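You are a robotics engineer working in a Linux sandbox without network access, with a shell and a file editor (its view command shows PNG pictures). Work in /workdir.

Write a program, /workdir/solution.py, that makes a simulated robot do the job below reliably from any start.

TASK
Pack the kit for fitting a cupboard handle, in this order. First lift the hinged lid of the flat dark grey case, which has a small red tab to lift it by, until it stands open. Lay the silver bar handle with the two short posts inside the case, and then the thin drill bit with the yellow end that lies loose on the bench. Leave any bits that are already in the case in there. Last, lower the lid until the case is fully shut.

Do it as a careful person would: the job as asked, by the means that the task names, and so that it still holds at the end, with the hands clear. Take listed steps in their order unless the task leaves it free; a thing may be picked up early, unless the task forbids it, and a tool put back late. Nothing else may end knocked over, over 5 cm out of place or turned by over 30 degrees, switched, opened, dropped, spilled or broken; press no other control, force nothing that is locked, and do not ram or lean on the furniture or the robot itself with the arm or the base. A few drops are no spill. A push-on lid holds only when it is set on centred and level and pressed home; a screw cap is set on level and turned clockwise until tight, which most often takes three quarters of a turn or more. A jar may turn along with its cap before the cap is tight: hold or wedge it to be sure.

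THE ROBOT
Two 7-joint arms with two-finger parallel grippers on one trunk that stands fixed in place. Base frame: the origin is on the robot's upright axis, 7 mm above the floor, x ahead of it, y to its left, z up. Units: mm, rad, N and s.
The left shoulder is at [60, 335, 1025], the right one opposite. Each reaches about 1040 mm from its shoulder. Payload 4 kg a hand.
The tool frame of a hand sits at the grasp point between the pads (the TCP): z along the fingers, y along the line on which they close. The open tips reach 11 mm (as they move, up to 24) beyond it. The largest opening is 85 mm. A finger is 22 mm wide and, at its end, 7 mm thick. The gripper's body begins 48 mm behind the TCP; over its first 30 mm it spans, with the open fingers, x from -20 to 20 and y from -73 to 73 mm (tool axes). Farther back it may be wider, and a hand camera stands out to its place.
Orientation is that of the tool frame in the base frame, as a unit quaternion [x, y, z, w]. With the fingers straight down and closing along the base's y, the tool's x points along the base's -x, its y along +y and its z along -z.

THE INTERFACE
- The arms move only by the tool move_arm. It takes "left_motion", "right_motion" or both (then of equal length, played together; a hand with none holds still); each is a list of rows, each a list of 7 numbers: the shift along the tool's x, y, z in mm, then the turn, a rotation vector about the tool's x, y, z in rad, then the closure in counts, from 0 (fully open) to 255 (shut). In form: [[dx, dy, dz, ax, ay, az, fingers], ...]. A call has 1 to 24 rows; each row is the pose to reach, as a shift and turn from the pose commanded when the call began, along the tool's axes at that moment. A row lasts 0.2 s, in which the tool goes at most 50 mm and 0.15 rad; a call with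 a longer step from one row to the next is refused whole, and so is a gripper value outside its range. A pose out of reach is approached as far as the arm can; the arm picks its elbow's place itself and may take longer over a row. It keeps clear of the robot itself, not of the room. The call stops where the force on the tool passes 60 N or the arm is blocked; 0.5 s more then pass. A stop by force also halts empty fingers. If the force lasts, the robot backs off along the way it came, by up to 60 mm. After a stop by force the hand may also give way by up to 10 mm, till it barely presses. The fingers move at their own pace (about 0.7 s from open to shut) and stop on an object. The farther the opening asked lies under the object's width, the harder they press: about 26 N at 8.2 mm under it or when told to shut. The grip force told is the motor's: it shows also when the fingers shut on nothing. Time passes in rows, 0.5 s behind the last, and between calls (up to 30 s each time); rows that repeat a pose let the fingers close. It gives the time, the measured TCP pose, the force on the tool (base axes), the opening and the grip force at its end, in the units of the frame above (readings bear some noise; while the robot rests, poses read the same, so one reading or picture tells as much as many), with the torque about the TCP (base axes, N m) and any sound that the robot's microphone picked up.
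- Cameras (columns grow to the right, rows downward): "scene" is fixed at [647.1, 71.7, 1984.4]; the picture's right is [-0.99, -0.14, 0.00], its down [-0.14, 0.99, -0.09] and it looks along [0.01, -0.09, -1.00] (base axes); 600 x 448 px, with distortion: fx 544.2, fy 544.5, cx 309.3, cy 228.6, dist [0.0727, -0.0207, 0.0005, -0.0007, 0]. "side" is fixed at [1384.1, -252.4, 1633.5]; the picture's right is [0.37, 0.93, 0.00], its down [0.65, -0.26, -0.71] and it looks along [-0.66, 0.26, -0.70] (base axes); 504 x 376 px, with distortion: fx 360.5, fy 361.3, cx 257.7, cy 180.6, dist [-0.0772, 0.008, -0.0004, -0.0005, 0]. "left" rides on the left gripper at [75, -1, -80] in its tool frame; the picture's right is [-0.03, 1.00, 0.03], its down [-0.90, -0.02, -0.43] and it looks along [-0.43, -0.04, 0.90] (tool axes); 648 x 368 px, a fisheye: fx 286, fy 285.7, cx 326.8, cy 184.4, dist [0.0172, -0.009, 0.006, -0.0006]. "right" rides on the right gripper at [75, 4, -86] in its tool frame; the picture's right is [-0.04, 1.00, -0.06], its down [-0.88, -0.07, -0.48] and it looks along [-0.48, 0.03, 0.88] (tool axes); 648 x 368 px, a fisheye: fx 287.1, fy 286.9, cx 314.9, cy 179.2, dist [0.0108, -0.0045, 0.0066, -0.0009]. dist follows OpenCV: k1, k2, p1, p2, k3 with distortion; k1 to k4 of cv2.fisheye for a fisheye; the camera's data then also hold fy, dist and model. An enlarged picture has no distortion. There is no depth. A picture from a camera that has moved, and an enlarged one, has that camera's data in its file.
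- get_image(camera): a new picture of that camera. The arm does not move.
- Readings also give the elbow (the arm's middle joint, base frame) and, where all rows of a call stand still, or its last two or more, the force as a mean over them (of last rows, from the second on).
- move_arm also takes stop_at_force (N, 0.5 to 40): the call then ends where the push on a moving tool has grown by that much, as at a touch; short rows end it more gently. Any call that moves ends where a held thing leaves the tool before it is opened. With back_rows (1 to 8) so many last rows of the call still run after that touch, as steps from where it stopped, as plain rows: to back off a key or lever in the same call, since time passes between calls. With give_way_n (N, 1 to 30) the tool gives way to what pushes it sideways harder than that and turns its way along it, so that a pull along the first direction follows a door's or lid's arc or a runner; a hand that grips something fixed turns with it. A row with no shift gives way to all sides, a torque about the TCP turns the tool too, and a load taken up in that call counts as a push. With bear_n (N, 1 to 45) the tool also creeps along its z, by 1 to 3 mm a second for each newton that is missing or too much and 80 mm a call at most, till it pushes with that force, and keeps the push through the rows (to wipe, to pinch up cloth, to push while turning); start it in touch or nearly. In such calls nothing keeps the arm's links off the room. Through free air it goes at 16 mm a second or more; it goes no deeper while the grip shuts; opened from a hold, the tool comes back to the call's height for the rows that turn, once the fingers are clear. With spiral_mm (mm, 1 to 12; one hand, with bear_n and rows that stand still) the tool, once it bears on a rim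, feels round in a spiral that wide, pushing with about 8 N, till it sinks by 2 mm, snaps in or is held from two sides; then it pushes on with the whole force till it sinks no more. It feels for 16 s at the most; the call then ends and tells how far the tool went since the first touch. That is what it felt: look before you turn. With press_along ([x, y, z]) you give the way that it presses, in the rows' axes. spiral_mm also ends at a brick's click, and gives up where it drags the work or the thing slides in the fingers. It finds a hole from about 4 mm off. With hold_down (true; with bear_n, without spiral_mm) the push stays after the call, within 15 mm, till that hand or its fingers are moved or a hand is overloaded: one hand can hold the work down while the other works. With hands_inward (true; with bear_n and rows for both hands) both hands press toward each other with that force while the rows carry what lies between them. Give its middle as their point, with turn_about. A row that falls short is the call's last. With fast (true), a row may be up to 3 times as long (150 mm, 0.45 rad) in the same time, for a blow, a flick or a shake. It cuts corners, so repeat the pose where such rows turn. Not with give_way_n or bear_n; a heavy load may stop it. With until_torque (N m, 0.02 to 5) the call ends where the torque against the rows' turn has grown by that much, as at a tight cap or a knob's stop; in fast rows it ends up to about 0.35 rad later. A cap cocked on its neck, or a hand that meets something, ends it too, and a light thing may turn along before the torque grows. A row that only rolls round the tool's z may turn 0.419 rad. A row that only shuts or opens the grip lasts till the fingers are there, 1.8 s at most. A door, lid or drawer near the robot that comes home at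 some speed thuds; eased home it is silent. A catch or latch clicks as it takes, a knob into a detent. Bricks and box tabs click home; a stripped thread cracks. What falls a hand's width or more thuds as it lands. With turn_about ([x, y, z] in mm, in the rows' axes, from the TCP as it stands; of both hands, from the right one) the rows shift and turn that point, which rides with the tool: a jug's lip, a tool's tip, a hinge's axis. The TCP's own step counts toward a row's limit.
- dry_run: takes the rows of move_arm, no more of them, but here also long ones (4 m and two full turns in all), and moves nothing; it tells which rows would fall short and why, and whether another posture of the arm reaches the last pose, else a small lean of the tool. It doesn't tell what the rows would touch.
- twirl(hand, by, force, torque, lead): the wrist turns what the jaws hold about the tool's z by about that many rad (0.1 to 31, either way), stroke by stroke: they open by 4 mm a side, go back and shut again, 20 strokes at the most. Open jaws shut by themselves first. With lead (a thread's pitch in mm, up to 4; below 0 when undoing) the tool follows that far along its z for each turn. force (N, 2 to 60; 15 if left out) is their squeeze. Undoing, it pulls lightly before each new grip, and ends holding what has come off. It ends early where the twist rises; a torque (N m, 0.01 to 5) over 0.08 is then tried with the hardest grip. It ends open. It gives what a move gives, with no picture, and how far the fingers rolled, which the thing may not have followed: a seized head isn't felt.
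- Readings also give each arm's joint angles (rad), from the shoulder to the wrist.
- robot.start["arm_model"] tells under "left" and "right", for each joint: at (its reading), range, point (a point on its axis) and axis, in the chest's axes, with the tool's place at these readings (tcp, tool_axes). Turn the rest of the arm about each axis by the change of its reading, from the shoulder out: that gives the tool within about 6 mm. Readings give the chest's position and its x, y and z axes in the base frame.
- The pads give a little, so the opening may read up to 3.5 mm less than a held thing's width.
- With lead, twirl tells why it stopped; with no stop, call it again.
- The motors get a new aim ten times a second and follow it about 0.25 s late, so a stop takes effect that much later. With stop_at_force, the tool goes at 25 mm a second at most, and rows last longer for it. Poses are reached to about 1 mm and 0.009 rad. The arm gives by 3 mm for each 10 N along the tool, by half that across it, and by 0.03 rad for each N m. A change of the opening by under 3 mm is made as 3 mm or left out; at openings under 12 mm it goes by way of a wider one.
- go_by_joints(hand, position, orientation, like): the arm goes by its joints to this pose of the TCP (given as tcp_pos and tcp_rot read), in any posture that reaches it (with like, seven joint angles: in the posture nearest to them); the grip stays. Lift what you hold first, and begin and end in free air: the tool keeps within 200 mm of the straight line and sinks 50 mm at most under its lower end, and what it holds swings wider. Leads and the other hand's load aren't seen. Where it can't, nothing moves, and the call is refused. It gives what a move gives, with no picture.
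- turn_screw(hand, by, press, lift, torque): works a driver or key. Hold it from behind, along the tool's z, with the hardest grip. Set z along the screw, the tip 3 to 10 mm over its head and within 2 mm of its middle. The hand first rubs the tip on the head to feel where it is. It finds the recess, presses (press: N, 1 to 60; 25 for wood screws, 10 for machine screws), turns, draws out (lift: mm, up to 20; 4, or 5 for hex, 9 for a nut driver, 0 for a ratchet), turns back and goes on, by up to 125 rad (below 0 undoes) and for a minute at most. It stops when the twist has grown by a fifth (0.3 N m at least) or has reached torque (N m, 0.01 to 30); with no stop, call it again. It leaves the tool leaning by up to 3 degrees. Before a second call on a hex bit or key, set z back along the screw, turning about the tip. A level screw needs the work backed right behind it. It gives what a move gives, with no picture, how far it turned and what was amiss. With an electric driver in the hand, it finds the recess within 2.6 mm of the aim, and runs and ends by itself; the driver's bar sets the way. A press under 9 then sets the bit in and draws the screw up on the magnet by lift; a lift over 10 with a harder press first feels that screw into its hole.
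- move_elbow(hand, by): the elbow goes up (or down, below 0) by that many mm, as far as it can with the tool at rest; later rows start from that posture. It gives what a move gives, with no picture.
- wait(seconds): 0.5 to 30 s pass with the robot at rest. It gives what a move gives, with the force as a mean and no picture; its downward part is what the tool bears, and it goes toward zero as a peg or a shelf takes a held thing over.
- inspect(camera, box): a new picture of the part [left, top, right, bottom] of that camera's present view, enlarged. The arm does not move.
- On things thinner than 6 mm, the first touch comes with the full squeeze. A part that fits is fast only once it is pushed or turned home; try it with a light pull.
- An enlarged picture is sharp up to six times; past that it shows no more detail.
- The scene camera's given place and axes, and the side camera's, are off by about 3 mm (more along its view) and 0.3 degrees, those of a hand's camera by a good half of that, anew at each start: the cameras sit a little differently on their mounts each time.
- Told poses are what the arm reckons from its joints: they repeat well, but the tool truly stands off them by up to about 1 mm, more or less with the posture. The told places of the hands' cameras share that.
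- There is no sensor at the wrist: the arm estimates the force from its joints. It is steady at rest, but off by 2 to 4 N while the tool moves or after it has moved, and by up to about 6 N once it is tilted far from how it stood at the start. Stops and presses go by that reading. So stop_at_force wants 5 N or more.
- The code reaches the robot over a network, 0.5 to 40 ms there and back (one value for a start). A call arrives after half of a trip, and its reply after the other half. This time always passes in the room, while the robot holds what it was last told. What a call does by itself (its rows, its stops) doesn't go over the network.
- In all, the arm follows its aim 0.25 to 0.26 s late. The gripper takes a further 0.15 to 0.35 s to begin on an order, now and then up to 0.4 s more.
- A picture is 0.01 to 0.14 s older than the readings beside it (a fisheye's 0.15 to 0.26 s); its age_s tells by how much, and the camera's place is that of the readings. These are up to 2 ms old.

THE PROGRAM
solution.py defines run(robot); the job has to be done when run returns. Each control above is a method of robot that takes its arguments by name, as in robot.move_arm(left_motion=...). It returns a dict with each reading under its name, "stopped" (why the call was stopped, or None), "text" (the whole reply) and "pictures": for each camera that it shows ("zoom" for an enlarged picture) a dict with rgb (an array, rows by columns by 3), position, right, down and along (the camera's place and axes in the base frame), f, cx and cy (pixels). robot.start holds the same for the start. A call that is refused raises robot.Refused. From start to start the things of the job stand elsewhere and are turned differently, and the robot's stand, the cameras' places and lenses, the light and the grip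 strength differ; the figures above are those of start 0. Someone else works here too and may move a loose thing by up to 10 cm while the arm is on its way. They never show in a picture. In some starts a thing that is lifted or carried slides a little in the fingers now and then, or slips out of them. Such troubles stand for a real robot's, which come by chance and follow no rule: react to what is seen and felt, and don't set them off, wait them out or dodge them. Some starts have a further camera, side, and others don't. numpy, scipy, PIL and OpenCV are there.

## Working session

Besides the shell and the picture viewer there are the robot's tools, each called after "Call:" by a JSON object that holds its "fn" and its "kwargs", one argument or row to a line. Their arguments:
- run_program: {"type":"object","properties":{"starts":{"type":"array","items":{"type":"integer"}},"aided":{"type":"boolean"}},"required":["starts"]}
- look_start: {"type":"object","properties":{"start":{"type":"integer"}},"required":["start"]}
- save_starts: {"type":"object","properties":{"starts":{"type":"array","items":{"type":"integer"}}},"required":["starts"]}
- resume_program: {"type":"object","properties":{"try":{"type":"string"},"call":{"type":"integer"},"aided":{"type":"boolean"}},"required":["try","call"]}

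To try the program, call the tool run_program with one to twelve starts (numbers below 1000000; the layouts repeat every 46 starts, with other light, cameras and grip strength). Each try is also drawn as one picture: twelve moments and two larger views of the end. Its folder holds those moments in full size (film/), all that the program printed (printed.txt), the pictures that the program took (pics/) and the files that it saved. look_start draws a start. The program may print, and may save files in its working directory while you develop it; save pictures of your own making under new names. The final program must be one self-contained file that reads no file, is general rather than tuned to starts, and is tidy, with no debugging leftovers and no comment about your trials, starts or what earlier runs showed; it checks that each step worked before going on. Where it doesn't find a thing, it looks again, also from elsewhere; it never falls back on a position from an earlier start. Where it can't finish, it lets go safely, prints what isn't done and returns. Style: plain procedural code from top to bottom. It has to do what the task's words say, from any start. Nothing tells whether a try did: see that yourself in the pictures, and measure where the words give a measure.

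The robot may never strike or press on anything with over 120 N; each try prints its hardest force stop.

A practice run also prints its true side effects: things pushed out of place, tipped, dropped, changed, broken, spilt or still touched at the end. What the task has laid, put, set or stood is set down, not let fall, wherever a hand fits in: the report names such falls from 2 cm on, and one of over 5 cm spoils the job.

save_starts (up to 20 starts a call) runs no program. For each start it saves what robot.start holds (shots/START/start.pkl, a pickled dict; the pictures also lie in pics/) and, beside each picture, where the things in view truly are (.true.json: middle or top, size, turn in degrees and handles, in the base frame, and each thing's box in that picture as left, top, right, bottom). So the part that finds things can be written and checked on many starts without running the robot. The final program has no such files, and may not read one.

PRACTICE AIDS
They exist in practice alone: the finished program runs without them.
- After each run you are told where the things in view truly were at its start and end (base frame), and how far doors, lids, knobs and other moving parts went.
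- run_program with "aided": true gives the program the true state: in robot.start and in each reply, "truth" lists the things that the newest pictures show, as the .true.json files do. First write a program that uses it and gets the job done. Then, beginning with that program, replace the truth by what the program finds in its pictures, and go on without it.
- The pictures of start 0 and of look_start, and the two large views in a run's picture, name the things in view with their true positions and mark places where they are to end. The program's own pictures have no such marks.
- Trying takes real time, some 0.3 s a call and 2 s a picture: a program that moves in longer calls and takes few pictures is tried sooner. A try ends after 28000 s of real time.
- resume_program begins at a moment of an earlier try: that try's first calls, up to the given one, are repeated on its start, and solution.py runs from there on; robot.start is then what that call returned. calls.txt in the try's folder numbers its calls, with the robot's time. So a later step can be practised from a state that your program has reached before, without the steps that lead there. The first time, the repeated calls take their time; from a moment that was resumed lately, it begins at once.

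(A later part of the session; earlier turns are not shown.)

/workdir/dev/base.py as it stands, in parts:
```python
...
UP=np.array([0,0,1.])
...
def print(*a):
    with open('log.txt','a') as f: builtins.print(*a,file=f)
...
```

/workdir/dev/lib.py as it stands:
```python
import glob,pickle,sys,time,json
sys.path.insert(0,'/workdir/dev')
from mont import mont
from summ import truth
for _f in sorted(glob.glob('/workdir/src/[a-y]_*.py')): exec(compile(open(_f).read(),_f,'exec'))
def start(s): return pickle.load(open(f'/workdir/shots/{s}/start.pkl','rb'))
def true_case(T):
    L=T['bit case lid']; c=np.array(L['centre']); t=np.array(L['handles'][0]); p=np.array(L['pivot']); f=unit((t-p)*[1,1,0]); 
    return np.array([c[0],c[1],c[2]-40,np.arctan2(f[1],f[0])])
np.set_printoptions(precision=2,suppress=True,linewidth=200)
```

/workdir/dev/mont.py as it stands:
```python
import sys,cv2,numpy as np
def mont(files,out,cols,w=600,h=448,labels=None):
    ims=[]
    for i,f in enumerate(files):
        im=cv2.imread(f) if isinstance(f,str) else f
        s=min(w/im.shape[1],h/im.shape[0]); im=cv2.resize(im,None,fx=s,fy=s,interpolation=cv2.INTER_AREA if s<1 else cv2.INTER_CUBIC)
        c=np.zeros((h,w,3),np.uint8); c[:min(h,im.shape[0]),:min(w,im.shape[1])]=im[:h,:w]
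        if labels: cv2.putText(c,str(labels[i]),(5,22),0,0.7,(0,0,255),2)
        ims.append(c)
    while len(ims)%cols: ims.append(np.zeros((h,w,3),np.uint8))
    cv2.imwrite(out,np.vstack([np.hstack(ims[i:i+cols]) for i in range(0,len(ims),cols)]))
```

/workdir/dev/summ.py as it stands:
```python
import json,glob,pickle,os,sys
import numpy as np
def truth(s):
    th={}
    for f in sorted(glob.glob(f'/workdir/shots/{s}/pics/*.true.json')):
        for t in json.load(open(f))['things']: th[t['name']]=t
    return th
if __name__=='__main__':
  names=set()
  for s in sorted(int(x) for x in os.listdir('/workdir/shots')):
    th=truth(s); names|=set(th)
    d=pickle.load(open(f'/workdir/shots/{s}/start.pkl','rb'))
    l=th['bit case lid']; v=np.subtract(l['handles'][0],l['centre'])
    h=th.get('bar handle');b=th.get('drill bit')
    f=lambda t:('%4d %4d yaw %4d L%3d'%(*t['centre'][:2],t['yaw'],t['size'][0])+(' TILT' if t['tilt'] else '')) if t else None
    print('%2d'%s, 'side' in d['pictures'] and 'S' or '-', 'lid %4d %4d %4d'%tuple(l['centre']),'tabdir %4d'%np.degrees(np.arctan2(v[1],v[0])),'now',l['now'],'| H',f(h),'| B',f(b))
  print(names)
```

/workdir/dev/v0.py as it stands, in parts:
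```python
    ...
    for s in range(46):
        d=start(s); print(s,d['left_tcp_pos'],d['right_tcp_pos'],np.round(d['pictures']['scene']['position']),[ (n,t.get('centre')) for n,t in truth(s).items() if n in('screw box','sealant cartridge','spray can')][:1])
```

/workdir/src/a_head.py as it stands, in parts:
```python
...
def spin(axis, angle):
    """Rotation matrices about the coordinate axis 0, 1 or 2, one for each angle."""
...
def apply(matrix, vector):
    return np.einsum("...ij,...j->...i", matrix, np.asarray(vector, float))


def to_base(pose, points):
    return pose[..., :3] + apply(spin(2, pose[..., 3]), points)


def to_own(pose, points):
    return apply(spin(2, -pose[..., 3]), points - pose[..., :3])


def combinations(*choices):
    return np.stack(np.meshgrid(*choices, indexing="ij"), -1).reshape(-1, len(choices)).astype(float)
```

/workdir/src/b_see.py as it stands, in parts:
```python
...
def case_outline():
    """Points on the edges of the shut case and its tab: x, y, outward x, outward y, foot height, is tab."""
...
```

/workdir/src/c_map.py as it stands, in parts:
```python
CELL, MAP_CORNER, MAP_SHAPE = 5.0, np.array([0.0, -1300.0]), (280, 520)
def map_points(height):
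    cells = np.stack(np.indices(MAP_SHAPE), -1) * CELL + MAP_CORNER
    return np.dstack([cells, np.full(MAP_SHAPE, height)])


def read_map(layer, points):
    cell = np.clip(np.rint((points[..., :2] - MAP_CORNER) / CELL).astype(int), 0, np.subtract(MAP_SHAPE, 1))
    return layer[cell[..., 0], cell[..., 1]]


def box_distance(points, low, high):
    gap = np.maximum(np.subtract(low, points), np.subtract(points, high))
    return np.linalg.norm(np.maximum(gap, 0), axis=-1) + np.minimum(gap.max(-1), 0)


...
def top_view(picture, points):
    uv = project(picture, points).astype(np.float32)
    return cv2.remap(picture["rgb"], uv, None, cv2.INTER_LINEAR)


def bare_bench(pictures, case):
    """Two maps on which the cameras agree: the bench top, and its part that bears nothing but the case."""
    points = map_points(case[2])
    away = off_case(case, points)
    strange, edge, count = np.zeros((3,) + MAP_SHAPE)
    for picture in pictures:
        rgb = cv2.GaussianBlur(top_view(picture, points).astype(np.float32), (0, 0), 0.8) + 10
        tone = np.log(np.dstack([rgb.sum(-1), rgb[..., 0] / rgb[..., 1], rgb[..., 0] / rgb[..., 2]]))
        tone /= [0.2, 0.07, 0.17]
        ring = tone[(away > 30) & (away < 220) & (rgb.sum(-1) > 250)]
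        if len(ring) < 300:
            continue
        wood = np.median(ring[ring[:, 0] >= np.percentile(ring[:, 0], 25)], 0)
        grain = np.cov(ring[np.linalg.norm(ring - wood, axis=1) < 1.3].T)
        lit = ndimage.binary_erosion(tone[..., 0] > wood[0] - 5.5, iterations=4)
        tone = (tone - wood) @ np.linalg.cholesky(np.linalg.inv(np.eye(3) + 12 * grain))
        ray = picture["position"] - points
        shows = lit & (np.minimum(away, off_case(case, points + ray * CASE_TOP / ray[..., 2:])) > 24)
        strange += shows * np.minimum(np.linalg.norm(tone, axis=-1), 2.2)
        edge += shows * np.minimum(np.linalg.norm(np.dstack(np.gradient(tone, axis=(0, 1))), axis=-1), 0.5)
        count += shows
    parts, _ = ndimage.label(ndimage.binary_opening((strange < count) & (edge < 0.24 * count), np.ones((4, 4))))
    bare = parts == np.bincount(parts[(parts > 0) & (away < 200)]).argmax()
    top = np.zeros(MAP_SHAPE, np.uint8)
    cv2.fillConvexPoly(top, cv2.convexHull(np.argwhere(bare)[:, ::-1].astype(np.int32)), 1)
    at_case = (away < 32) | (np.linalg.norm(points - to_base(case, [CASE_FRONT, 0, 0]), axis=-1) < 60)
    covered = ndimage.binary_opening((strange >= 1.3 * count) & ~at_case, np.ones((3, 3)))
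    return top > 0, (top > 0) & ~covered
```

View /workdir/dev/m0.png

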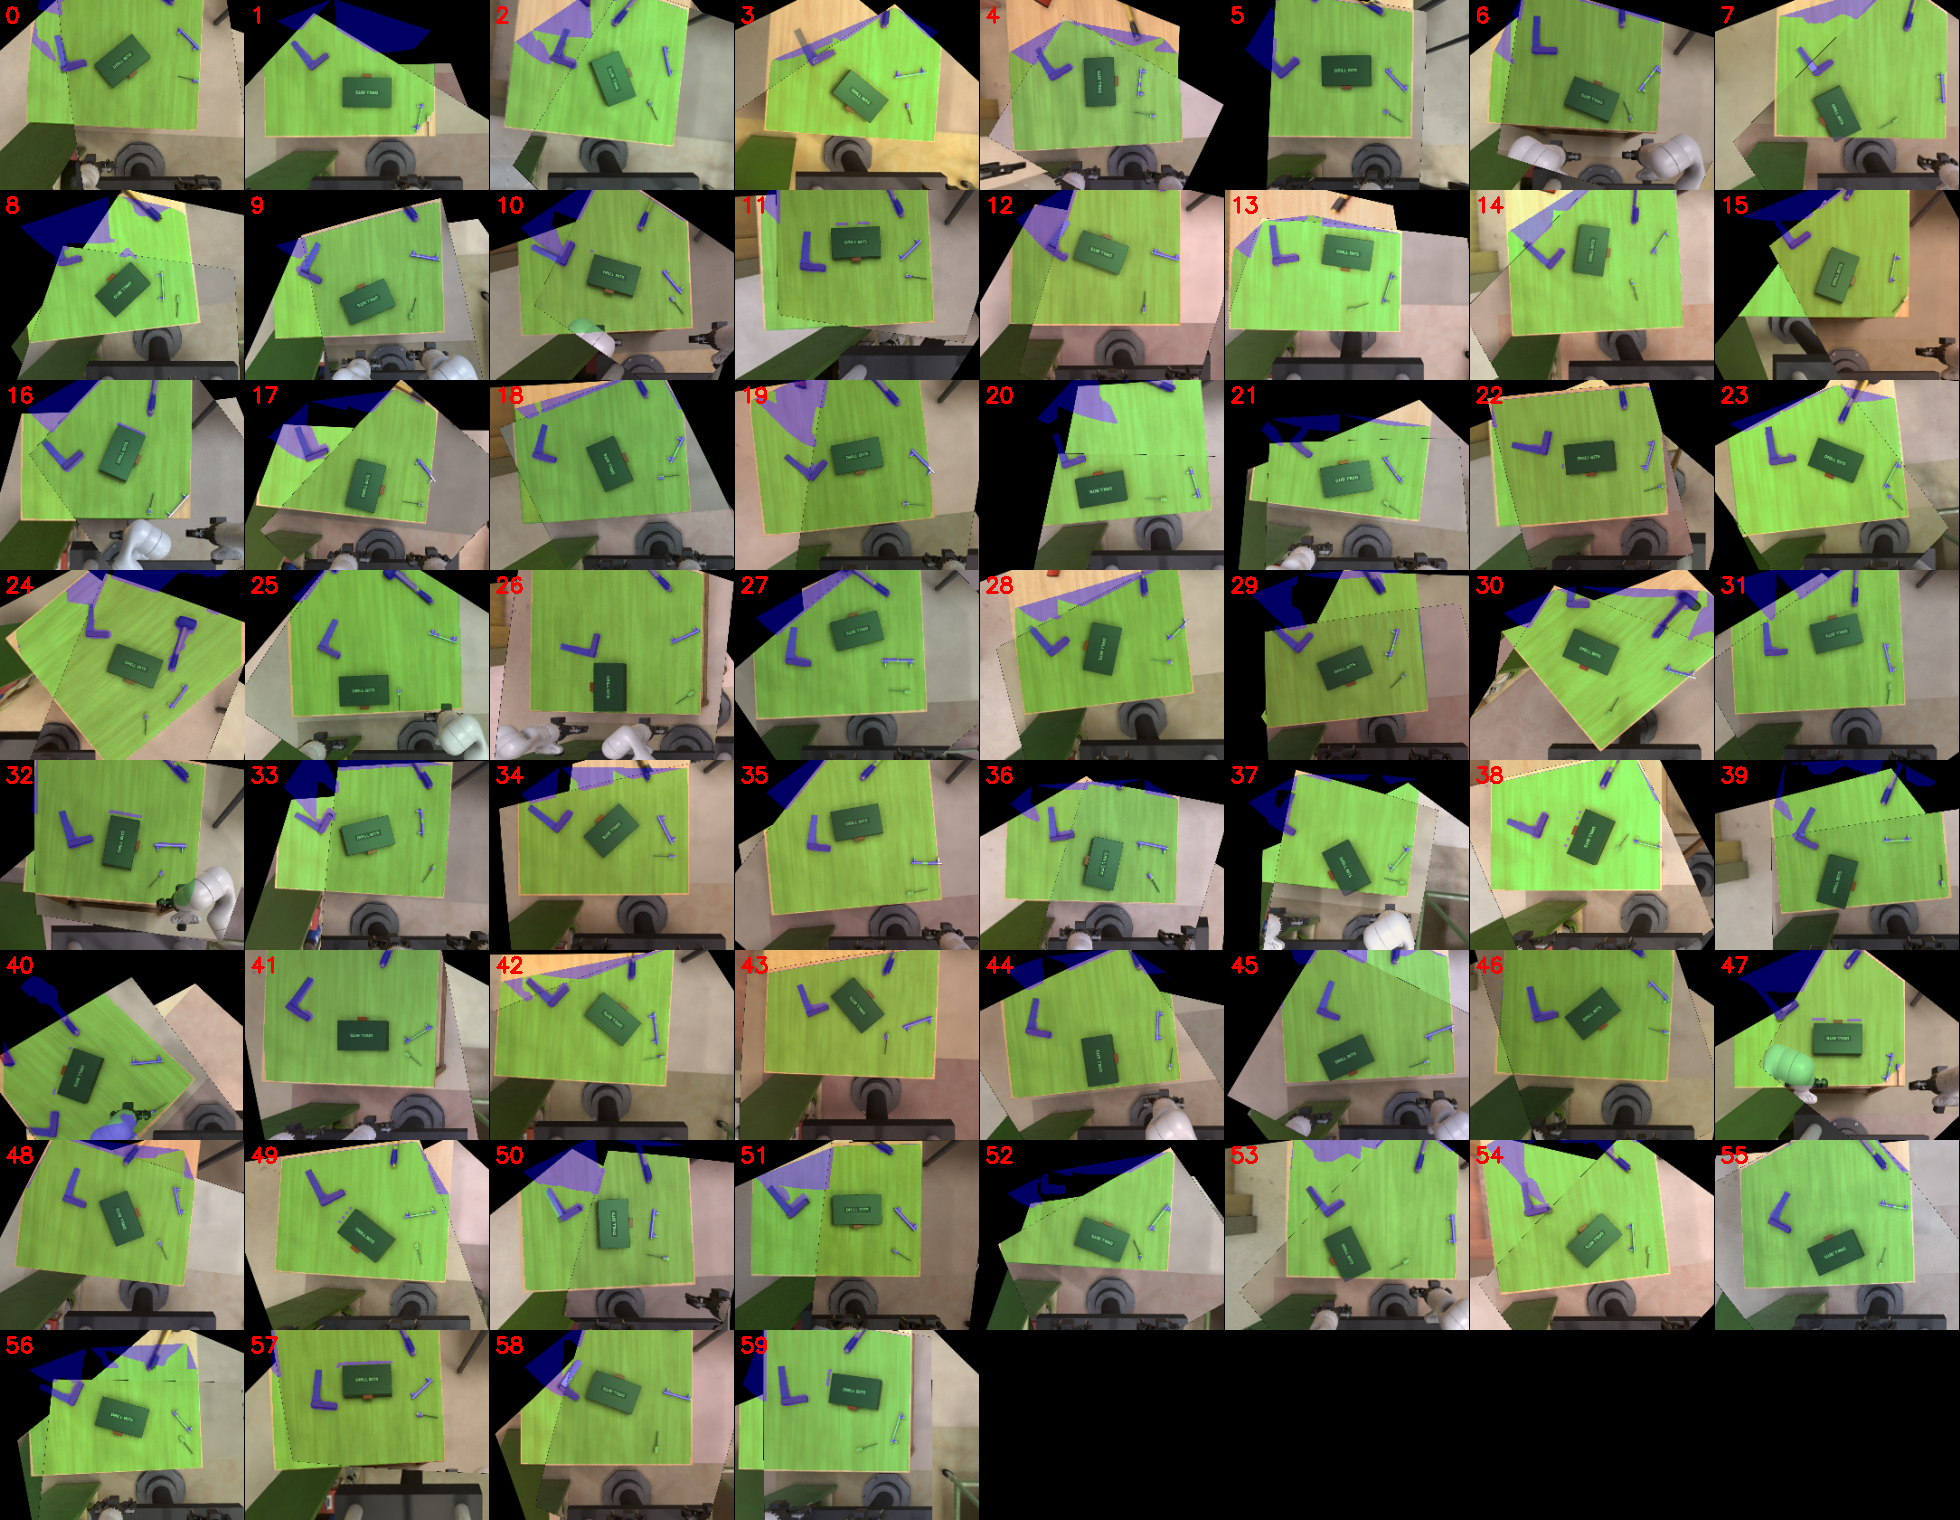

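```bash
cd /workdir; python3 - <<'EOF'
s=open('src/c_map.py').read()
s=s.replace('''    at_case = (away < 32) | (np.linalg.norm(points - to_base(case, [CASE_FRONT, 0, 0]), axis=-1) < 60)
''','''    at_tab = np.linalg.norm(points - to_base(case, [CASE_FRONT, 0, 0]), axis=-1) < 60
    at_case = at_tab | (away < np.where(count > 0, 28, 80))
''')
open('src/c_map.py','w').write(s)
EOF
cat > dev/t.py <<'EOF'
from lib import *
# space carving for the green panel: cells whose column shows green in every camera that sees it
ims=[];L=(1,3,15,32,24,39,7,26,30,40,37,13)
for s in L:
    d=start(s); P=d['pictures']; T=true_case(truth(s))
    pts=map_points(0.)-[300,0,0]
    im=top_view(P['side'],pts+[0,0,T[2]])[...,::-1]//3
    for ci,c in enumerate(('side','left','right')):
        acc=np.zeros(MAP_SHAPE);n=np.zeros(MAP_SHAPE)
        for z in range(100,1300,50):
            v=top_view(P[c],pts+[0,0,z]).astype(float)
            g=(v[...,1]>1.6*v[...,2])&(v[...,1]>v[...,0]*1.02)&(v[...,1]>25)
            acc+=g
        im[...,ci]=np.maximum(im[...,ci],np.clip(acc*40,0,255))
    for y in (330,-330): cv2.circle(im,(int((y+1300)/5),72),3,(255,255,255),-1)
    p=d['left_tcp_pos']; cv2.circle(im,(int((p[1]+1300)/5),int((p[0]+300)/5)),20,(0,0,255),1)
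    im=np.ascontiguousarray(im[240::-1,480:200:-1]); im=cv2.resize(im,None,fx=1.75,fy=1.75)
    for x in range(0,901,100): cv2.line(im,(0,int((900-x)*.35)),(500,int((900-x)*.35)),(90,90,90),1); cv2.putText(im,str(x),(450,int((900-x)*.35)),0,.4,(255,255,255))
    for y in range(-200,1101,100): cv2.line(im,(int((1100-y)*.35),0),(int((1100-y)*.35),500),(90,90,90),1); cv2.putText(im,str(y//100),(int((1100-y)*.35),410),0,.4,(255,255,255))
    ims.append(im)
mont(ims,'dev/m0.png',4,490,422,labels=L)
EOF
time python3 dev/t.py
```

```text
real	0m8.095s
user	0m6.230s
sys	0m2.554s
```

View /workdir/dev/m0.png

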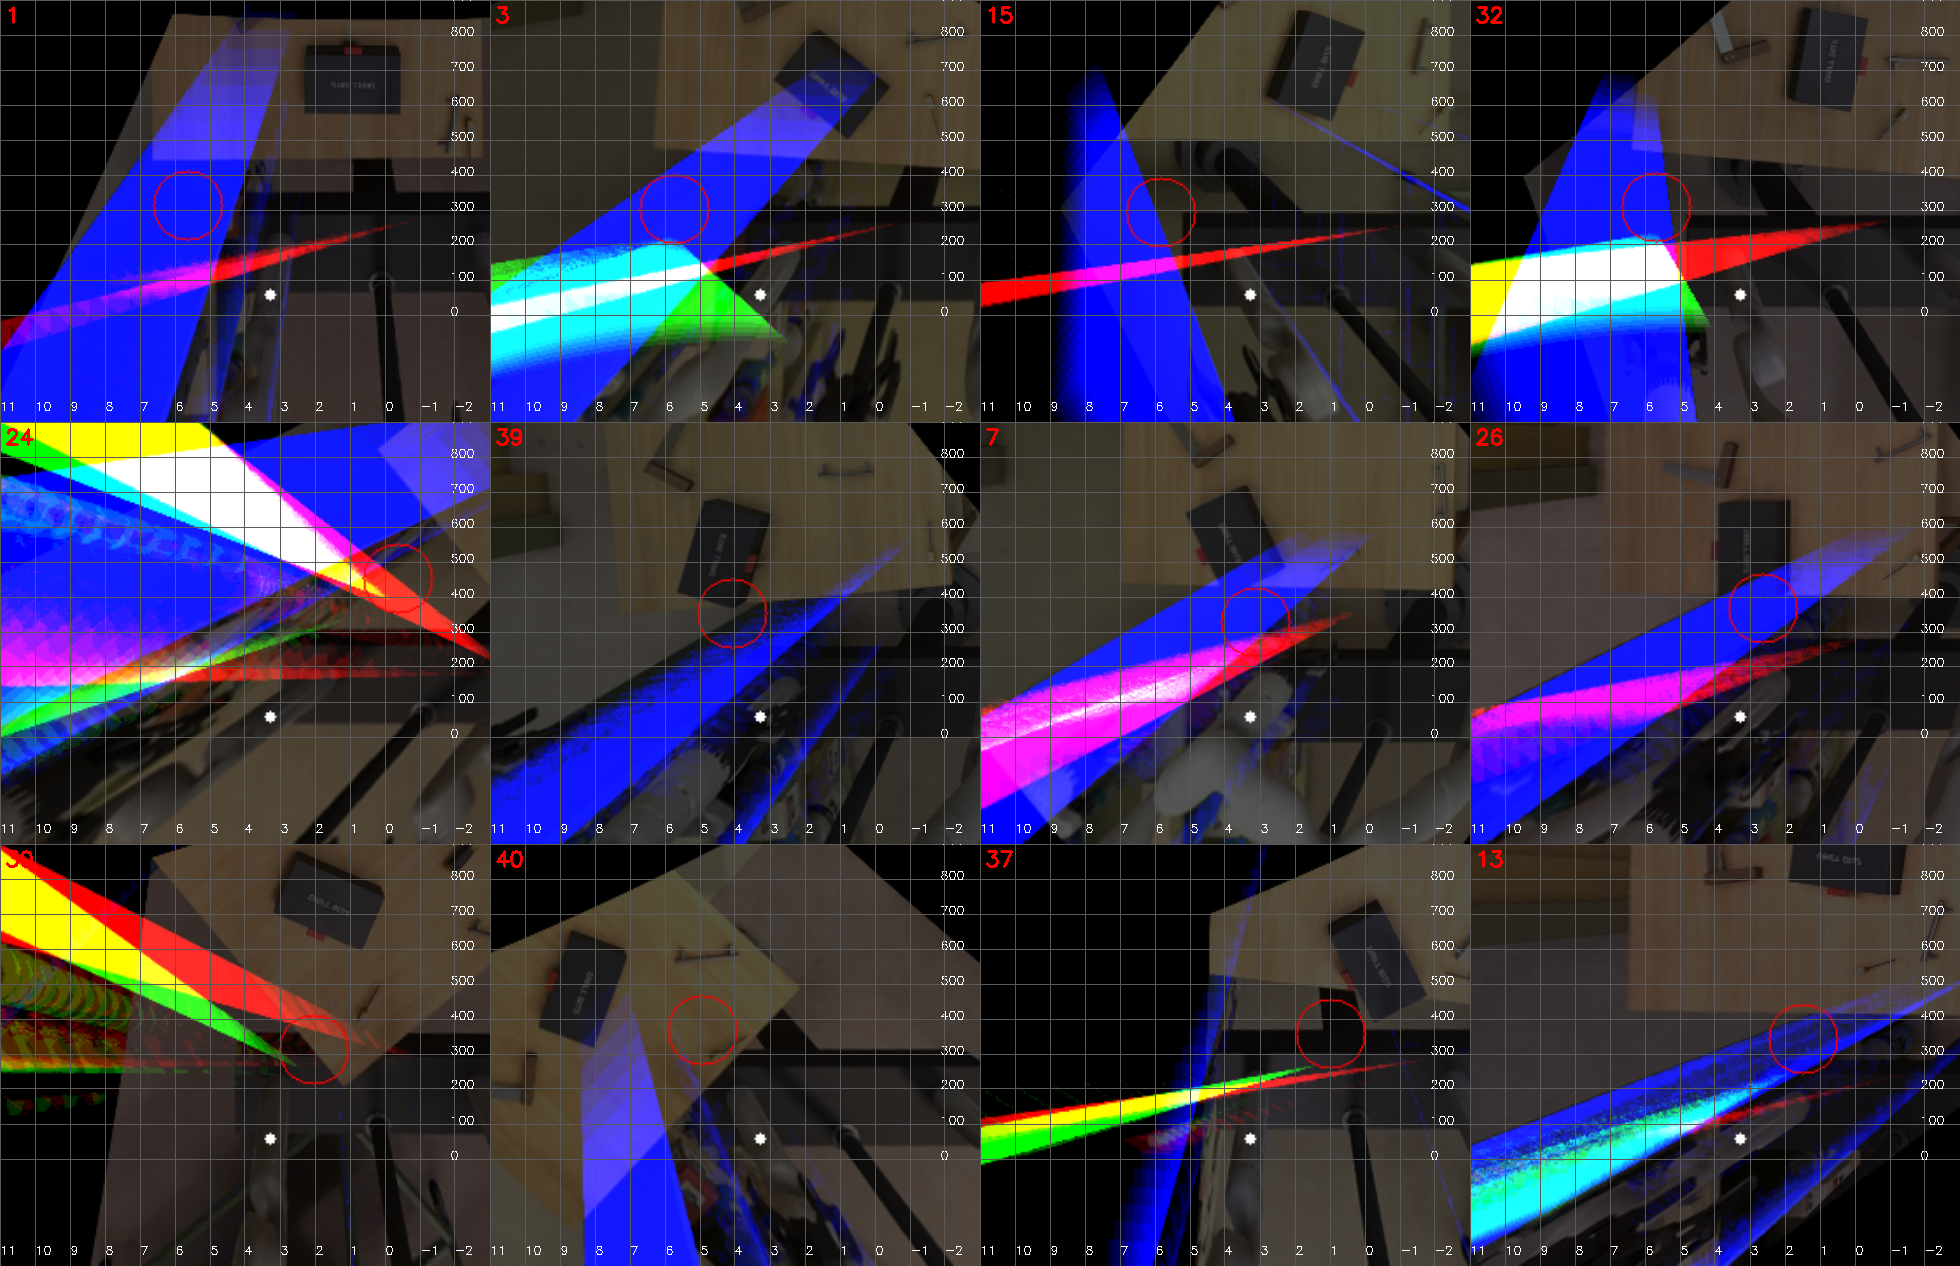

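```bash
cd /workdir; cat > src/e_arm.py <<'EOF'

# ---------------------------------------------------------------- arm model
# A tool pose is a 4 x 4 matrix. A posture is seven joint angles, counted alike for both arms.

UPPER_ARM, FOREARM, WRIST_TO_TCP = 420.8, 314.3, 309.5
JOINT_SIGNS = {"left": np.array([-1, 1, 1, 1, 1, 1, 1]), "right": np.array([1, 1, -1, 1, -1, 1, -1])}
SHOULDER = {"left": np.array([60.0, 330.0, 1025.0]), "right": np.array([60.0, -330.0, 1025.0])}
FINGER_HALF_WIDTH = 11.0


def tool_pose(rotation, position):
    shape = np.broadcast_shapes(rotation.shape[:-2], position.shape[:-1])
    pose = np.zeros(shape + (4, 4))
    pose[..., :3, :3], pose[..., :3, 3], pose[..., 3, 3] = rotation, position, 1
    return pose


def tool_at(pose, grasp):
    """The tool pose that has this grasp on a thing with this pose."""
    return tool_pose(spin(2, pose[..., 3]), pose[..., :3]) @ grasp


def shifted(tool, by):
    return tool_pose(tool[..., :3, :3], tool[..., :3, 3] + by)


def drawn_back(tool, by):
    return shifted(tool, -by * tool[..., :3, 2])


def tip_reach(opening):
    return np.interp(opening, [0, 20, 35, 50, 70, 85], [24, 24, 23, 21, 16.5, 11])


def posture_for(hand, tool):
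    """The elbow-up posture for a tool pose; a stretched one where the pose is too far."""
    wrist = drawn_back(tool, WRIST_TO_TCP)[..., :3, 3] - SHOULDER[hand]
    bearing = np.arctan2(wrist[..., 1], wrist[..., 0])
    elbow = np.arccos(np.clip(((wrist**2).sum(-1) - UPPER_ARM**2 - FOREARM**2) / (2 * UPPER_ARM * FOREARM), -1, 1))
    lean = (np.arctan2(np.hypot(wrist[..., 0], wrist[..., 1]), wrist[..., 2])
            - np.arctan2(FOREARM * np.sin(elbow), UPPER_ARM + FOREARM * np.cos(elbow)))
    m = spin(1, -lean - elbow) @ spin(2, -bearing) @ tool[..., :3, :3]
    twist, bend = np.arctan2(m[..., 1, 2], m[..., 0, 2]), np.arccos(np.clip(m[..., 2, 2], -1, 1))
    roll = np.arctan2(-m[..., 2, 1], m[..., 2, 0])
    return np.stack([bearing, lean, 0 * lean, elbow, twist, bend, roll], -1)


def arm_places(hand, posture):
    """The elbow, the wrist and the tool pose of a posture."""
    q = np.moveaxis(posture, -1, 0)
    upper = spin(2, q[0]) @ spin(1, q[1])
    lower = upper @ spin(2, q[2]) @ spin(1, q[3])
    rotation = lower @ spin(2, q[4]) @ spin(1, q[5]) @ spin(2, q[6] + np.pi)
    elbow = SHOULDER[hand] + UPPER_ARM * upper[..., 2]
    wrist = elbow + FOREARM * lower[..., 2]
    return elbow, wrist, tool_pose(rotation, wrist + WRIST_TO_TCP * rotation[..., 2])


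def ease(job, hand, tool):
    """How far (rad) a tool pose keeps from the arm's limits and from the unseen room beside the work."""
    bearing, _, _, elbow, twist, bend, roll = np.moveaxis(posture_for(hand, tool), -1, 0)
    outward = bearing if hand == "left" else -bearing
    return np.min([job["sector"][hand] + 0.3 - outward, elbow - 0.3, 2.45 - elbow,
                   2.7 - abs(twist), bend - 0.3, 2.0 - bend, 2.85 - abs(roll)], 0)


def hand_balls(tool, opening):
    """Balls (x, y, z, radius) that cover the hand, less its finger pads."""
    balls = [(0, 0, -72, 34), (0, 0, -112, 42), (0, 0, -152, 48), (0, 0, -205, 48), (0, 0, -255, 48),
             (0, 0, -WRIST_TO_TCP, 58), (-35, 0, -98, 29), (80, 0, -98, 28), (50, 0, -112, 24)]
    for s in (-1, 1):
        balls += [(0, s * (opening / 2 + 12), tip_reach(opening) - 46, 20), (0, s * (opening / 4 + 28), -46, 21),
                  (0, s * 47, -70, 24), (55, s * 25, -148, 30)]
    balls = np.array(balls)
    centres = balls[:, :3] @ np.swapaxes(tool[..., :3, :3], -1, -2) + tool[..., None, :3, 3]
    return np.concatenate([centres, np.broadcast_to(balls[:, 3:], centres.shape[:-1] + (1,))], -1)


def arm_balls(hand, posture, opening):
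    elbow, wrist, tool = arm_places(hand, posture)
    centres = np.stack([elbow + (end - elbow) * t for end in (wrist, SHOULDER[hand]) for t in (0.2, 0.4, 0.6, 0.8)]
                       + [elbow], -2)
    links = np.concatenate([centres, np.full(centres.shape[:-1] + (1,), 68.0)], -1)
    return np.concatenate([hand_balls(tool, opening), links], -2)


def ball_gap(these, those):
    apart = np.linalg.norm(these[..., :, None, :3] - those[..., None, :, :3], axis=-1)
    return (apart - these[..., :, None, 3] - those[..., None, :, 3]).min((-1, -2))

EOF
cat > src/f_plan.py <<'EOF'

# ---------------------------------------------------------------- planning
# A grasp is a tool pose in the frame of the thing that it takes.

HINGE = np.array([-CASE_FRONT - 1, 0.0, CASE_TOP])
PINCH = np.array([CASE_FRONT + 12, 0.0, CASE_TOP - 4])
LID_OPEN = np.radians(100)
CLUTTER_HEIGHT = 45.0
STANDOFF = 70.0


def lid_point(point, angle):
    return HINGE + apply(spin(1, -np.asarray(angle)), point - HINGE)


def case_gap(balls, case, lid_angle):
    """How far these balls keep from the case and its lid."""
    own = to_own(case[..., None, :], balls[..., :3])
    base = box_distance(own, [-CASE_FRONT, -CASE_END, -50], [CASE_FRONT, CASE_END, CASE_RIM])
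    own = lid_point(own, -np.asarray(lid_angle)[..., None])
    lid = box_distance(own, [-CASE_FRONT, -CASE_END, CASE_RIM], [CASE_FRONT, CASE_END, CASE_TOP])
    tab = box_distance(own, [0, -TAB_WIDTH / 2, CASE_RIM], [CASE_FRONT + TAB_LENGTH, TAB_WIDTH / 2, CASE_TOP])
    return (np.min([base, lid, tab], 0) - balls[..., 3]).min(-1)


def bench_gap(job, balls):
    """How far these balls keep from the bench and from what lies about on it."""
    height = balls[..., 2] - job["case"][2]
    tools = np.hypot(read_map(job["to clutter"], balls), np.maximum(height - CLUTTER_HEIGHT, 0))
    kit = np.hypot(read_map(job["to kit"], balls), np.maximum(height - 16, 0))
    return (np.min([height, tools, kit], 0) - balls[..., 3]).min(-1)


def tab_grasp(pitch, skew, flip):
    """Pinching the shut tab by its sides; a pitch below 0 leans the hand over the lid."""
    level = spin(1, np.pi + pitch)
    outward, inward = -level[..., 0], level[..., 2]
    depth = np.where(pitch < 0, inward @ [TAB_LENGTH, 0, CASE_RIM - CASE_TOP] + 3, 0)
    root = [CASE_FRONT, 0, 0] + np.where(pitch < 0, CASE_TOP, CASE_RIM - 3)[..., None] * UP
    tips = root + (FINGER_HALF_WIDTH + 2) * outward + (depth + TAB_WIDTH / 2 * abs(np.sin(skew)))[..., None] * inward
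    rotation = level @ spin(0, skew) @ spin(2, flip)
    grip_line = 10 + TAB_WIDTH / 2 * abs(np.sin(skew))[..., None]
    return tool_pose(rotation, tips - grip_line * inward - (tip_reach(TAB_WIDTH) - grip_line) * rotation[..., 2])


def swung(grasp, lid_angle, pitch_gain):
    """The grasp on the tab at another angle of the lid; the tab pivots between the pads."""
    turn = spin(1, pitch_gain * lid_angle / LID_OPEN)
    return tool_pose(turn @ grasp[..., :3, :3], lid_point(PINCH, lid_angle) + apply(turn, grasp[..., :3, 3] - PINCH))


def brace_grasp(bearing):
    """Shut fingertips against the front wall, under the tab."""
    rotation = spin(2, bearing) @ spin(1, np.radians(180 + 62))
    top_corner = apply(rotation, [FINGER_HALF_WIDTH, 0, tip_reach(0)])
    return tool_pose(rotation, [CASE_FRONT, 0, 26] - top_corner + 7 * abs(np.sin(bearing))[..., None] * [1, 0, 0])


def approach_ease(job, hand, tool):
    return np.minimum(ease(job, hand, tool), ease(job, hand, drawn_back(tool, STANDOFF)))


def strain(room):
    """A cost that grows as the room to a limit shrinks, and is endless beyond it."""
    return np.where(room > 0, 4 * np.maximum(0.25 - room, 0), np.inf)


def lid_options(job, hand, cases):
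    """For each pose of the case: the ways to pinch the tab and to brace the wall, and what each costs."""
    angles = np.radians(combinations([-5, -15, -25, -35, -45], [-15, 0, 15], [0, 180]))
    bearings = np.radians(np.arange(-BRACE_MAX, BRACE_MAX + 1, 10))
    pinches, braces = tab_grasp(*angles.T), brace_grasp(bearings)
    pinch_cost = strain(approach_ease(job, hand, tool_at(cases[:, None], pinches)))
    pinch_cost += abs(angles[:, 0] + 0.4) + 4 * abs(angles[:, 1])
    brace_cost = 2 * abs(bearings)
    for back in (0, 50):
        tool = tool_at(cases[:, None], shifted(braces, [back, 0, 0]))
        clear = bench_gap(job, hand_balls(tool, 0)) > 2
        brace_cost = brace_cost + strain(np.where(clear, ease(job, OTHER[hand], tool), -1)) / 2
    return pinches, pinch_cost, braces, brace_cost


def plan_lid(job, case):
    """Which hand lifts the tab and how, while the other holds the case down against its catch."""
    plans = []
    lid_angles = np.linspace(0, LID_OPEN, 8)
    gains = np.radians(np.arange(-30, 91, 15.0))
    for hand in HANDS:
        pinches, pinch_cost, braces, brace_cost = lid_options(job, hand, case[None])
        if np.isinf(brace_cost).all():
            continue
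        helper = arm_balls(OTHER[hand], posture_for(OTHER[hand], tool_at(case, braces)), 0)
        for i in np.flatnonzero(np.isfinite(pinch_cost[0])):
            apart = ball_gap(arm_balls(hand, posture_for(hand, tool_at(case, pinches[i])), TAB_WIDTH), helper)
            pair_cost = brace_cost[0] + strain((apart - 6) / 100)
            arcs = tool_at(case, swung(pinches[i], lid_angles, gains[:, None]))
            room = np.minimum(ease(job, hand, arcs).min(1), ease(job, hand, drawn_back(arcs[:, -1], 45)))
            clear = case_gap(hand_balls(arcs, TAB_WIDTH), case, lid_angles).min(1) > 3
            arc_cost = strain(np.where(clear, room, -1)) + 0.2 * abs(gains)
            plans.append({"cost": pinch_cost[0, i] + pair_cost.min() + arc_cost.min(), "hand": hand, "pinch": pinches[i],
                          "brace": braces[pair_cost.argmin()], "gain": gains[arc_cost.argmin()]})
    return cheapest(plans)


def cheapest(plans):
    return min((p for p in plans if p and np.isfinite(p["cost"])), key=lambda p: p["cost"], default=None)


def pick_options(job, hand, pose):
    """The grasps with which this hand reaches a slim thing that lies along its own x, and what each costs."""
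    pitch, skew, flip = np.radians(combinations(np.arange(-50, 51, 10), [-15, -8, 0, 8, 15], [0, 180])).T
    rotation = spin(0, skew) @ spin(1, np.pi + pitch) @ spin(2, flip)
    tips = np.column_stack([-7 * np.clip(2 * pitch, -1, 1), 0 * pitch,
                            FINGER_HALF_WIDTH * abs(np.sin(pitch)) + 14 * abs(np.sin(skew))])
    grasps = tool_pose(rotation, tips - tip_reach(0) * rotation[..., 2])
    tools = tool_at(pose, grasps)
    room = np.minimum(approach_ease(job, hand, tools), ease(job, hand, shifted(tools, CARRY_HEIGHT * UP)))
    cost = strain(room) + pitch**2 + 5 * abs(skew)
    return grasps[np.isfinite(cost)], cost[np.isfinite(cost)]


def packing_cost(job, cases):
    """For each pose of the case, how hard it is to bring the loose things into its front half."""
    total = np.zeros(len(cases))
    for pose in job["kit"].values():
        best = np.full(len(cases), np.inf)
        for hand in HANDS:
            grasps, cost = pick_options(job, hand, pose)
            if not len(grasps):
                continue
            free = case_gap(hand_balls(tool_at(pose, grasps), 45), cases[:, None], LID_OPEN) > 15
            for yaw in (-np.pi / 2, np.pi / 2):
                inside = tool_at(np.array([35, 0, CASE_FLOOR, yaw]), grasps)
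                fits = case_gap(hand_balls(inside, 20), np.zeros(4), LID_OPEN) > -8
                room = ease(job, hand, shifted(tool_at(cases[:, None], inside), CARRY_HEIGHT * UP)) - 0.05
                best = np.minimum(best, (cost + strain(np.where(free & fits, room, -1))).min(1))
        total += np.minimum(best, 8)
    return total


def standing_room(job, cases):
    """How far (mm) the case keeps from the things on the bench and from overhanging it."""
    rim = case_outline()[:, :3] * [1, 1, 0]
    rim = np.vstack([rim, combinations([-CASE_FRONT, -40, 0, 40, CASE_FRONT], np.linspace(-CASE_END, CASE_END, 7), [0])])
    points = to_base(cases[..., None, :], rim)
    return np.min([read_map(job[name], points).min(-1) for name in ("to clutter", "to kit", "to edge")], 0)


def plan_slide(job, way):
    """One grasp on the tab that holds while the shut case slides through these poses."""
    pitch, skew, flip = np.radians(combinations(np.arange(-50, 31, 10), [-30, -20, -10, 0, 10, 20, 30], [0, 180])).T
    grasps = tab_grasp(pitch, skew, flip)
    tools = tool_at(way[:, None], grasps)
    clear = case_gap(hand_balls(grasps, 70), np.zeros(4), 0.0) > 0
    plans = []
    for hand in HANDS:
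        room = np.minimum(ease(job, hand, tools).min(0), approach_ease(job, hand, tools[[0, -1]]).min(0))
        cost = strain(np.where(clear, room, -1)) + (pitch + 0.2)**2 + 3 * abs(skew)
        plans.append({"cost": cost.min(), "hand": hand, "pinch": grasps[cost.argmin()]})
    return cheapest(plans)


def way_through(poses, step=20.0):
    """Evenly spaced poses along straight legs."""
    way = [poses[0]]
    for a, b in zip(poses, poses[1:]):
        count = max(1, int(np.ceil(np.linalg.norm((b - a) * [1, 1, 1, 160]) / step)))
        way += list(np.linspace(a, b, count + 1)[1:])
    return np.array(way)

EOF
cat > dev/t.py <<'EOF'
from lib import *
import lib
lib.CARRY_HEIGHT=48.
def mkjob(s):
    d=start(s); T=truth(s); case=true_case(T); P=d['pictures']
    top,free=bare_bench([P[c] for c in ('scene','left','right')],case)
    job={'case':case,'kit':{}}
    pts=map_points(case[2]); kit=np.full(MAP_SHAPE,999.)
    for n,k in (('bar handle','handle'),('drill bit','bit')):
        t=T[n]; p=np.array([*t['centre'][:2],case[2],np.radians(t['yaw'])]); job['kit'][k]=p
        h=np.array(t['size'][:2])/2
        kit=np.minimum(kit,box_distance(to_own(p,pts)[...,:2],-h,h))
    job['to kit']=np.maximum(kit,0)
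    job['to clutter']=ndimage.distance_transform_edt(~(top&~free&(kit>25)))*CELL
    job['to edge']=ndimage.distance_transform_edt(ndimage.binary_dilation(top,iterations=6))*CELL
    job['sector']={h:max((1 if h=='left' else -1)*np.arctan2(p[1]-SHOULDER[h][1],p[0]-60) for p in [d[h+'_tcp_pos'],case,*job['kit'].values()]) for h in HANDS}
    return job,d
if __name__=='__main__':
  for s in range(46):
    job,d=mkjob(s); out=[]
    q=np.array(d['left_joint angles'])*JOINT_SIGNS['left']; q2=np.array(d['right_joint angles'])*JOINT_SIGNS['right']
    if s<2: print(arm_places('left',q)[2],d['left_tcp_pos'],arm_places('right',q2)[2],d['right_tcp_pos'],q2,posture_for('right',arm_places('right',q2)[2]))
    for bm in (0,20,40):
        lib.BRACE_MAX=bm
        p=plan_lid(job,job['case']); out.append(p and (p['hand'],round(float(p['cost']),1)))
    p=plan_slide(job,job['case'][None])
    print(s,job['case'][:2],int(np.degrees(job['case'][3])),out,'pack',packing_cost(job,job['case'][None]),'hold',p and (p['hand'],round(float(p['cost']),1)),[[ (lambda c:round(float(c.min()),1) if len(c) else None)(pick_options(job,h,k)[1]) for h in HANDS] for k in job['kit'].values()])
EOF
cp dev/t.py dev/pj.py; time python3 dev/t.py
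```

```text
[[  -1.      0.      0.    410.56]
 [   0.      1.     -0.    215.91]
 [  -0.     -0.     -1.   1171.07]
 [   0.      0.      0.      1.  ]] [406.0, 216.0, 1171.2] [[  -1.      0.      0.    346.04]
 [   0.      1.     -0.   -151.63]
 [  -0.     -0.     -1.   1211.53]
 [   0.      0.      0.      1.  ]] [344.9, -150.3, 1211.7] [ 0.55  0.08  0.01  1.25 -0.    1.82 -2.58] [ 0.56  0.08  0.    1.25 -0.    1.82 -2.58]
0 [854. 122.] -141 [None, None, None] pack [16.] hold ('right', 0.5) [[None, 2.2], [None, 0.6]]
[[  -1.     -0.      0.    310.68]
 [  -0.      1.     -0.    564.93]
 [  -0.     -0.     -1.   1173.56]
 [   0.      0.      0.      1.  ]] [317.1, 567.2, 1173.0] [[  -1.     -0.     -0.    358.46]
 [  -0.      1.     -0.   -117.37]
 [   0.     -0.     -1.   1173.7 ]
 [   0.      0.      0.      1.  ]] [357.5, -116.3, 1173.5] [ 0.6   0.13  0.02  1.31 -0.    1.7  -2.52] [ 0.62  0.13  0.    1.31  0.    1.7  -2.52]
1 [698.  96.] 0 [None, None, None] pack [0.55] hold ('left', 0.0) [[0.0, 0.0], [0.1, 0.0]]
2 [770.  91.] -68 [None, None, None] pack [0.55] hold ('left', 0.6) [[None, 0.3], [0.1, 0.0]]
3 [673. 110.] 141 [None, None, ('left', 3.0)] pack [8.12] hold ('left', 0.0) [[2.1, 1.3], [0.1, 0.0]]
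4 [747. 216.] -87 [None, None, None] pack [0.15] hold ('left', 0.5) [[0.1, 0.1], [0.0, 0.0]]
5 [806.  60.] -178 [None, None, None] pack [9.25] hold ('left', 0.1) [[None, 0.1], [0.7, 0.0]]
6 [647.  54.] -21 [None, None, None] pack [0.37] hold ('left', 0.0) [[1.4, 0.0], [0.1, 0.0]]
7 [577. 354.] 115 [None, None, None] pack [8.12] hold ('left', 0.0) [[0.8, 0.0], [0.0, 0.0]]
8 [658. 216.] 43 [None, None, None] pack [1.3] hold ('left', 0.0) [[0.0, 0.0], [0.0, 0.0]]
9 [589. 168.] 24 [None, None, None] pack [8.03] hold ('left', 0.0) [[None, 2.0], [0.0, 0.0]]
10 [716. 255.] 163 [None, None, ('left', 3.1)] pack [0.96] hold ('left', 0.0) [[0.9, 0.0], [0.0, 0.0]]
11 [900. 217.] -177 [None, None, None] pack [16.] hold ('left', 0.3) [[1.0, None], [1.3, 0.1]]
12 [857. 186.] -20 [None, None, None] pack [16.] hold ('left', 0.5) [[None, 1.7], [0.0, 0.0]]
13 [856.  -9.] 171 [None, None, None] pack [16.] hold ('left', 0.3) [[0.3, 0.0], [0.0, 0.0]]
14 [875. 324.] -98 [None, None, None] pack [8.27] hold ('left', 1.8) [[1.7, 2.5], [0.0, 0.0]]
15 [718. 166.] -110 [None, None, None] pack [1.77] hold ('right', 0.3) [[0.5, 0.0], [0.0, 0.0]]
16 [770. 127.] -113 [None, None, None] pack [0.24] hold ('right', 0.3) [[0.0, 0.0], [0.0, 0.0]]
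17 [619.  82.] -104 [('left', 1.8), ('left', 1.8), ('left', 1.8)] pack [0.] hold ('left', 0.0) [[None, 0.0], [0.0, 0.0]]
18 [734. 269.] -66 [None, None, ('left', 3.9)] pack [1.15] hold ('left', 0.0) [[0.8, 0.5], [0.1, 0.0]]
19 [780. 218.] -169 [None, None, None] pack [8.3] hold ('left', 0.0) [[None, 0.0], [0.0, 0.0]]
20 [600. 361.] 10 [None, None, None] pack [0.15] hold ('left', 0.0) [[0.1, 0.0], [0.0, 0.0]]
21 [657. 136.] 9 [None, None, None] pack [8.] hold ('left', 0.0) [[1.5, 0.0], [0.0, 0.0]]
22 [779. 170.] -174 [None, None, None] pack [8.67] hold ('left', 0.0) [[0.5, 0.1], [0.1, 0.0]]
23 [756. 226.] 157 [None, None, None] pack [0.08] hold ('left', 0.0) [[0.0, 0.0], [0.0, 0.0]]
24 [ 663. -699.] 159 [None, None, None] pack [0.15] hold ('right', 0.0) [[None, 0.1], [None, 0.0]]
25 [543. 354.] -178 [None, ('left', 1.6), ('left', 1.6)] pack [16.] hold ('left', 0.0) [[None, 1.6], [0.0, 0.0]]
26 [551. 269.] 89 [None, None, None] pack [8.28] hold ('left', 0.0) [[1.5, None], [0.0, 0.0]]
27 [870. 118.] 14 [None, None, None] pack [16.] hold ('left', 0.9) [[0.5, 0.0], [0.0, 0.0]]
28 [771. 306.] 77 [None, None, None] pack [8.73] hold ('left', 0.5) [[1.0, 2.3], [0.4, 0.1]]
29 [664. 275.] -158 [('left', 1.6), ('left', 1.6), ('left', 1.6)] pack [0.48] hold ('left', 0.0) [[0.3, 0.5], [0.0, 0.0]]
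30 [755. 169.] 156 [None, None, None] pack [1.2] hold ('left', 0.0) [[2.9, 0.0], [0.0, 0.0]]
31 [847. 133.] 14 [None, None, None] pack [16.] hold ('left', 0.5) [[0.8, 0.0], [0.0, 0.0]]
32 [735.  94.] -100 [None, None, None] pack [0.85] hold ('right', 0.3) [[1.2, 0.2], [0.0, 0.0]]
33 [778. 185.] -165 [None, None, None] pack [8.24] hold ('left', 0.0) [[1.3, 0.3], [0.0, 0.0]]
34 [815. 216.] 42 [None, None, None] pack [9.04] hold ('left', 0.3) [[2.2, 0.3], [0.2, 0.0]]
35 [847. 276.] -169 [None, None, None] pack [3.28] hold ('left', 0.1) [[0.1, 0.0], [0.0, 0.0]]
36 [630. 143.] 77 [None, None, None] pack [1.27] hold ('left', 0.0) [[1.5, 0.2], [0.0, 0.0]]
37 [597. -21.] 117 [None, None, ('left', 2.7)] pack [0.] hold ('left', 0.0) [[0.7, 0.0], [0.3, 0.0]]
38 [775. 171.] 66 [None, None, None] pack [16.] hold ('left', 0.5) [[None, 0.5], [0.1, 0.5]]
39 [540. 408.] -105 [('left', 0.8), ('left', 0.8), ('left', 0.8)] pack [0.85] hold ('left', 0.0) [[0.7, 1.6], [0.0, 0.0]]
40 [510. 839.] 69 [None, None, None] pack [1.4] hold ('left', 0.0) [[0.0, None], [0.1, 0.5]]
41 [733.  97.] 0 [None, None, None] pack [9.84] hold ('left', 0.1) [[0.5, 0.1], [1.3, 0.0]]
42 [822.   1.] -39 [None, None, None] pack [16.] hold ('left', 0.9) [[2.1, 0.0], [0.3, 0.0]]
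43 [901. 109.] -50 [None, None, None] pack [16.] hold None [[1.5, 0.8], [0.0, 0.0]]
44 [592. 284.] -81 [('left', 1.2), ('left', 1.2), ('left', 1.2)] pack [0.3] hold ('left', 0.0) [[0.3, 0.1], [0.0, 0.0]]
45 [602. 388.] -154 [('left', 0.8), ('left', 0.8), ('left', 0.8)] pack [0.52] hold ('left', 0.0) [[0.5, 0.7], [0.0, 0.0]]
real	0m10.001s
user	0m9.279s
sys	0m0.950s
```

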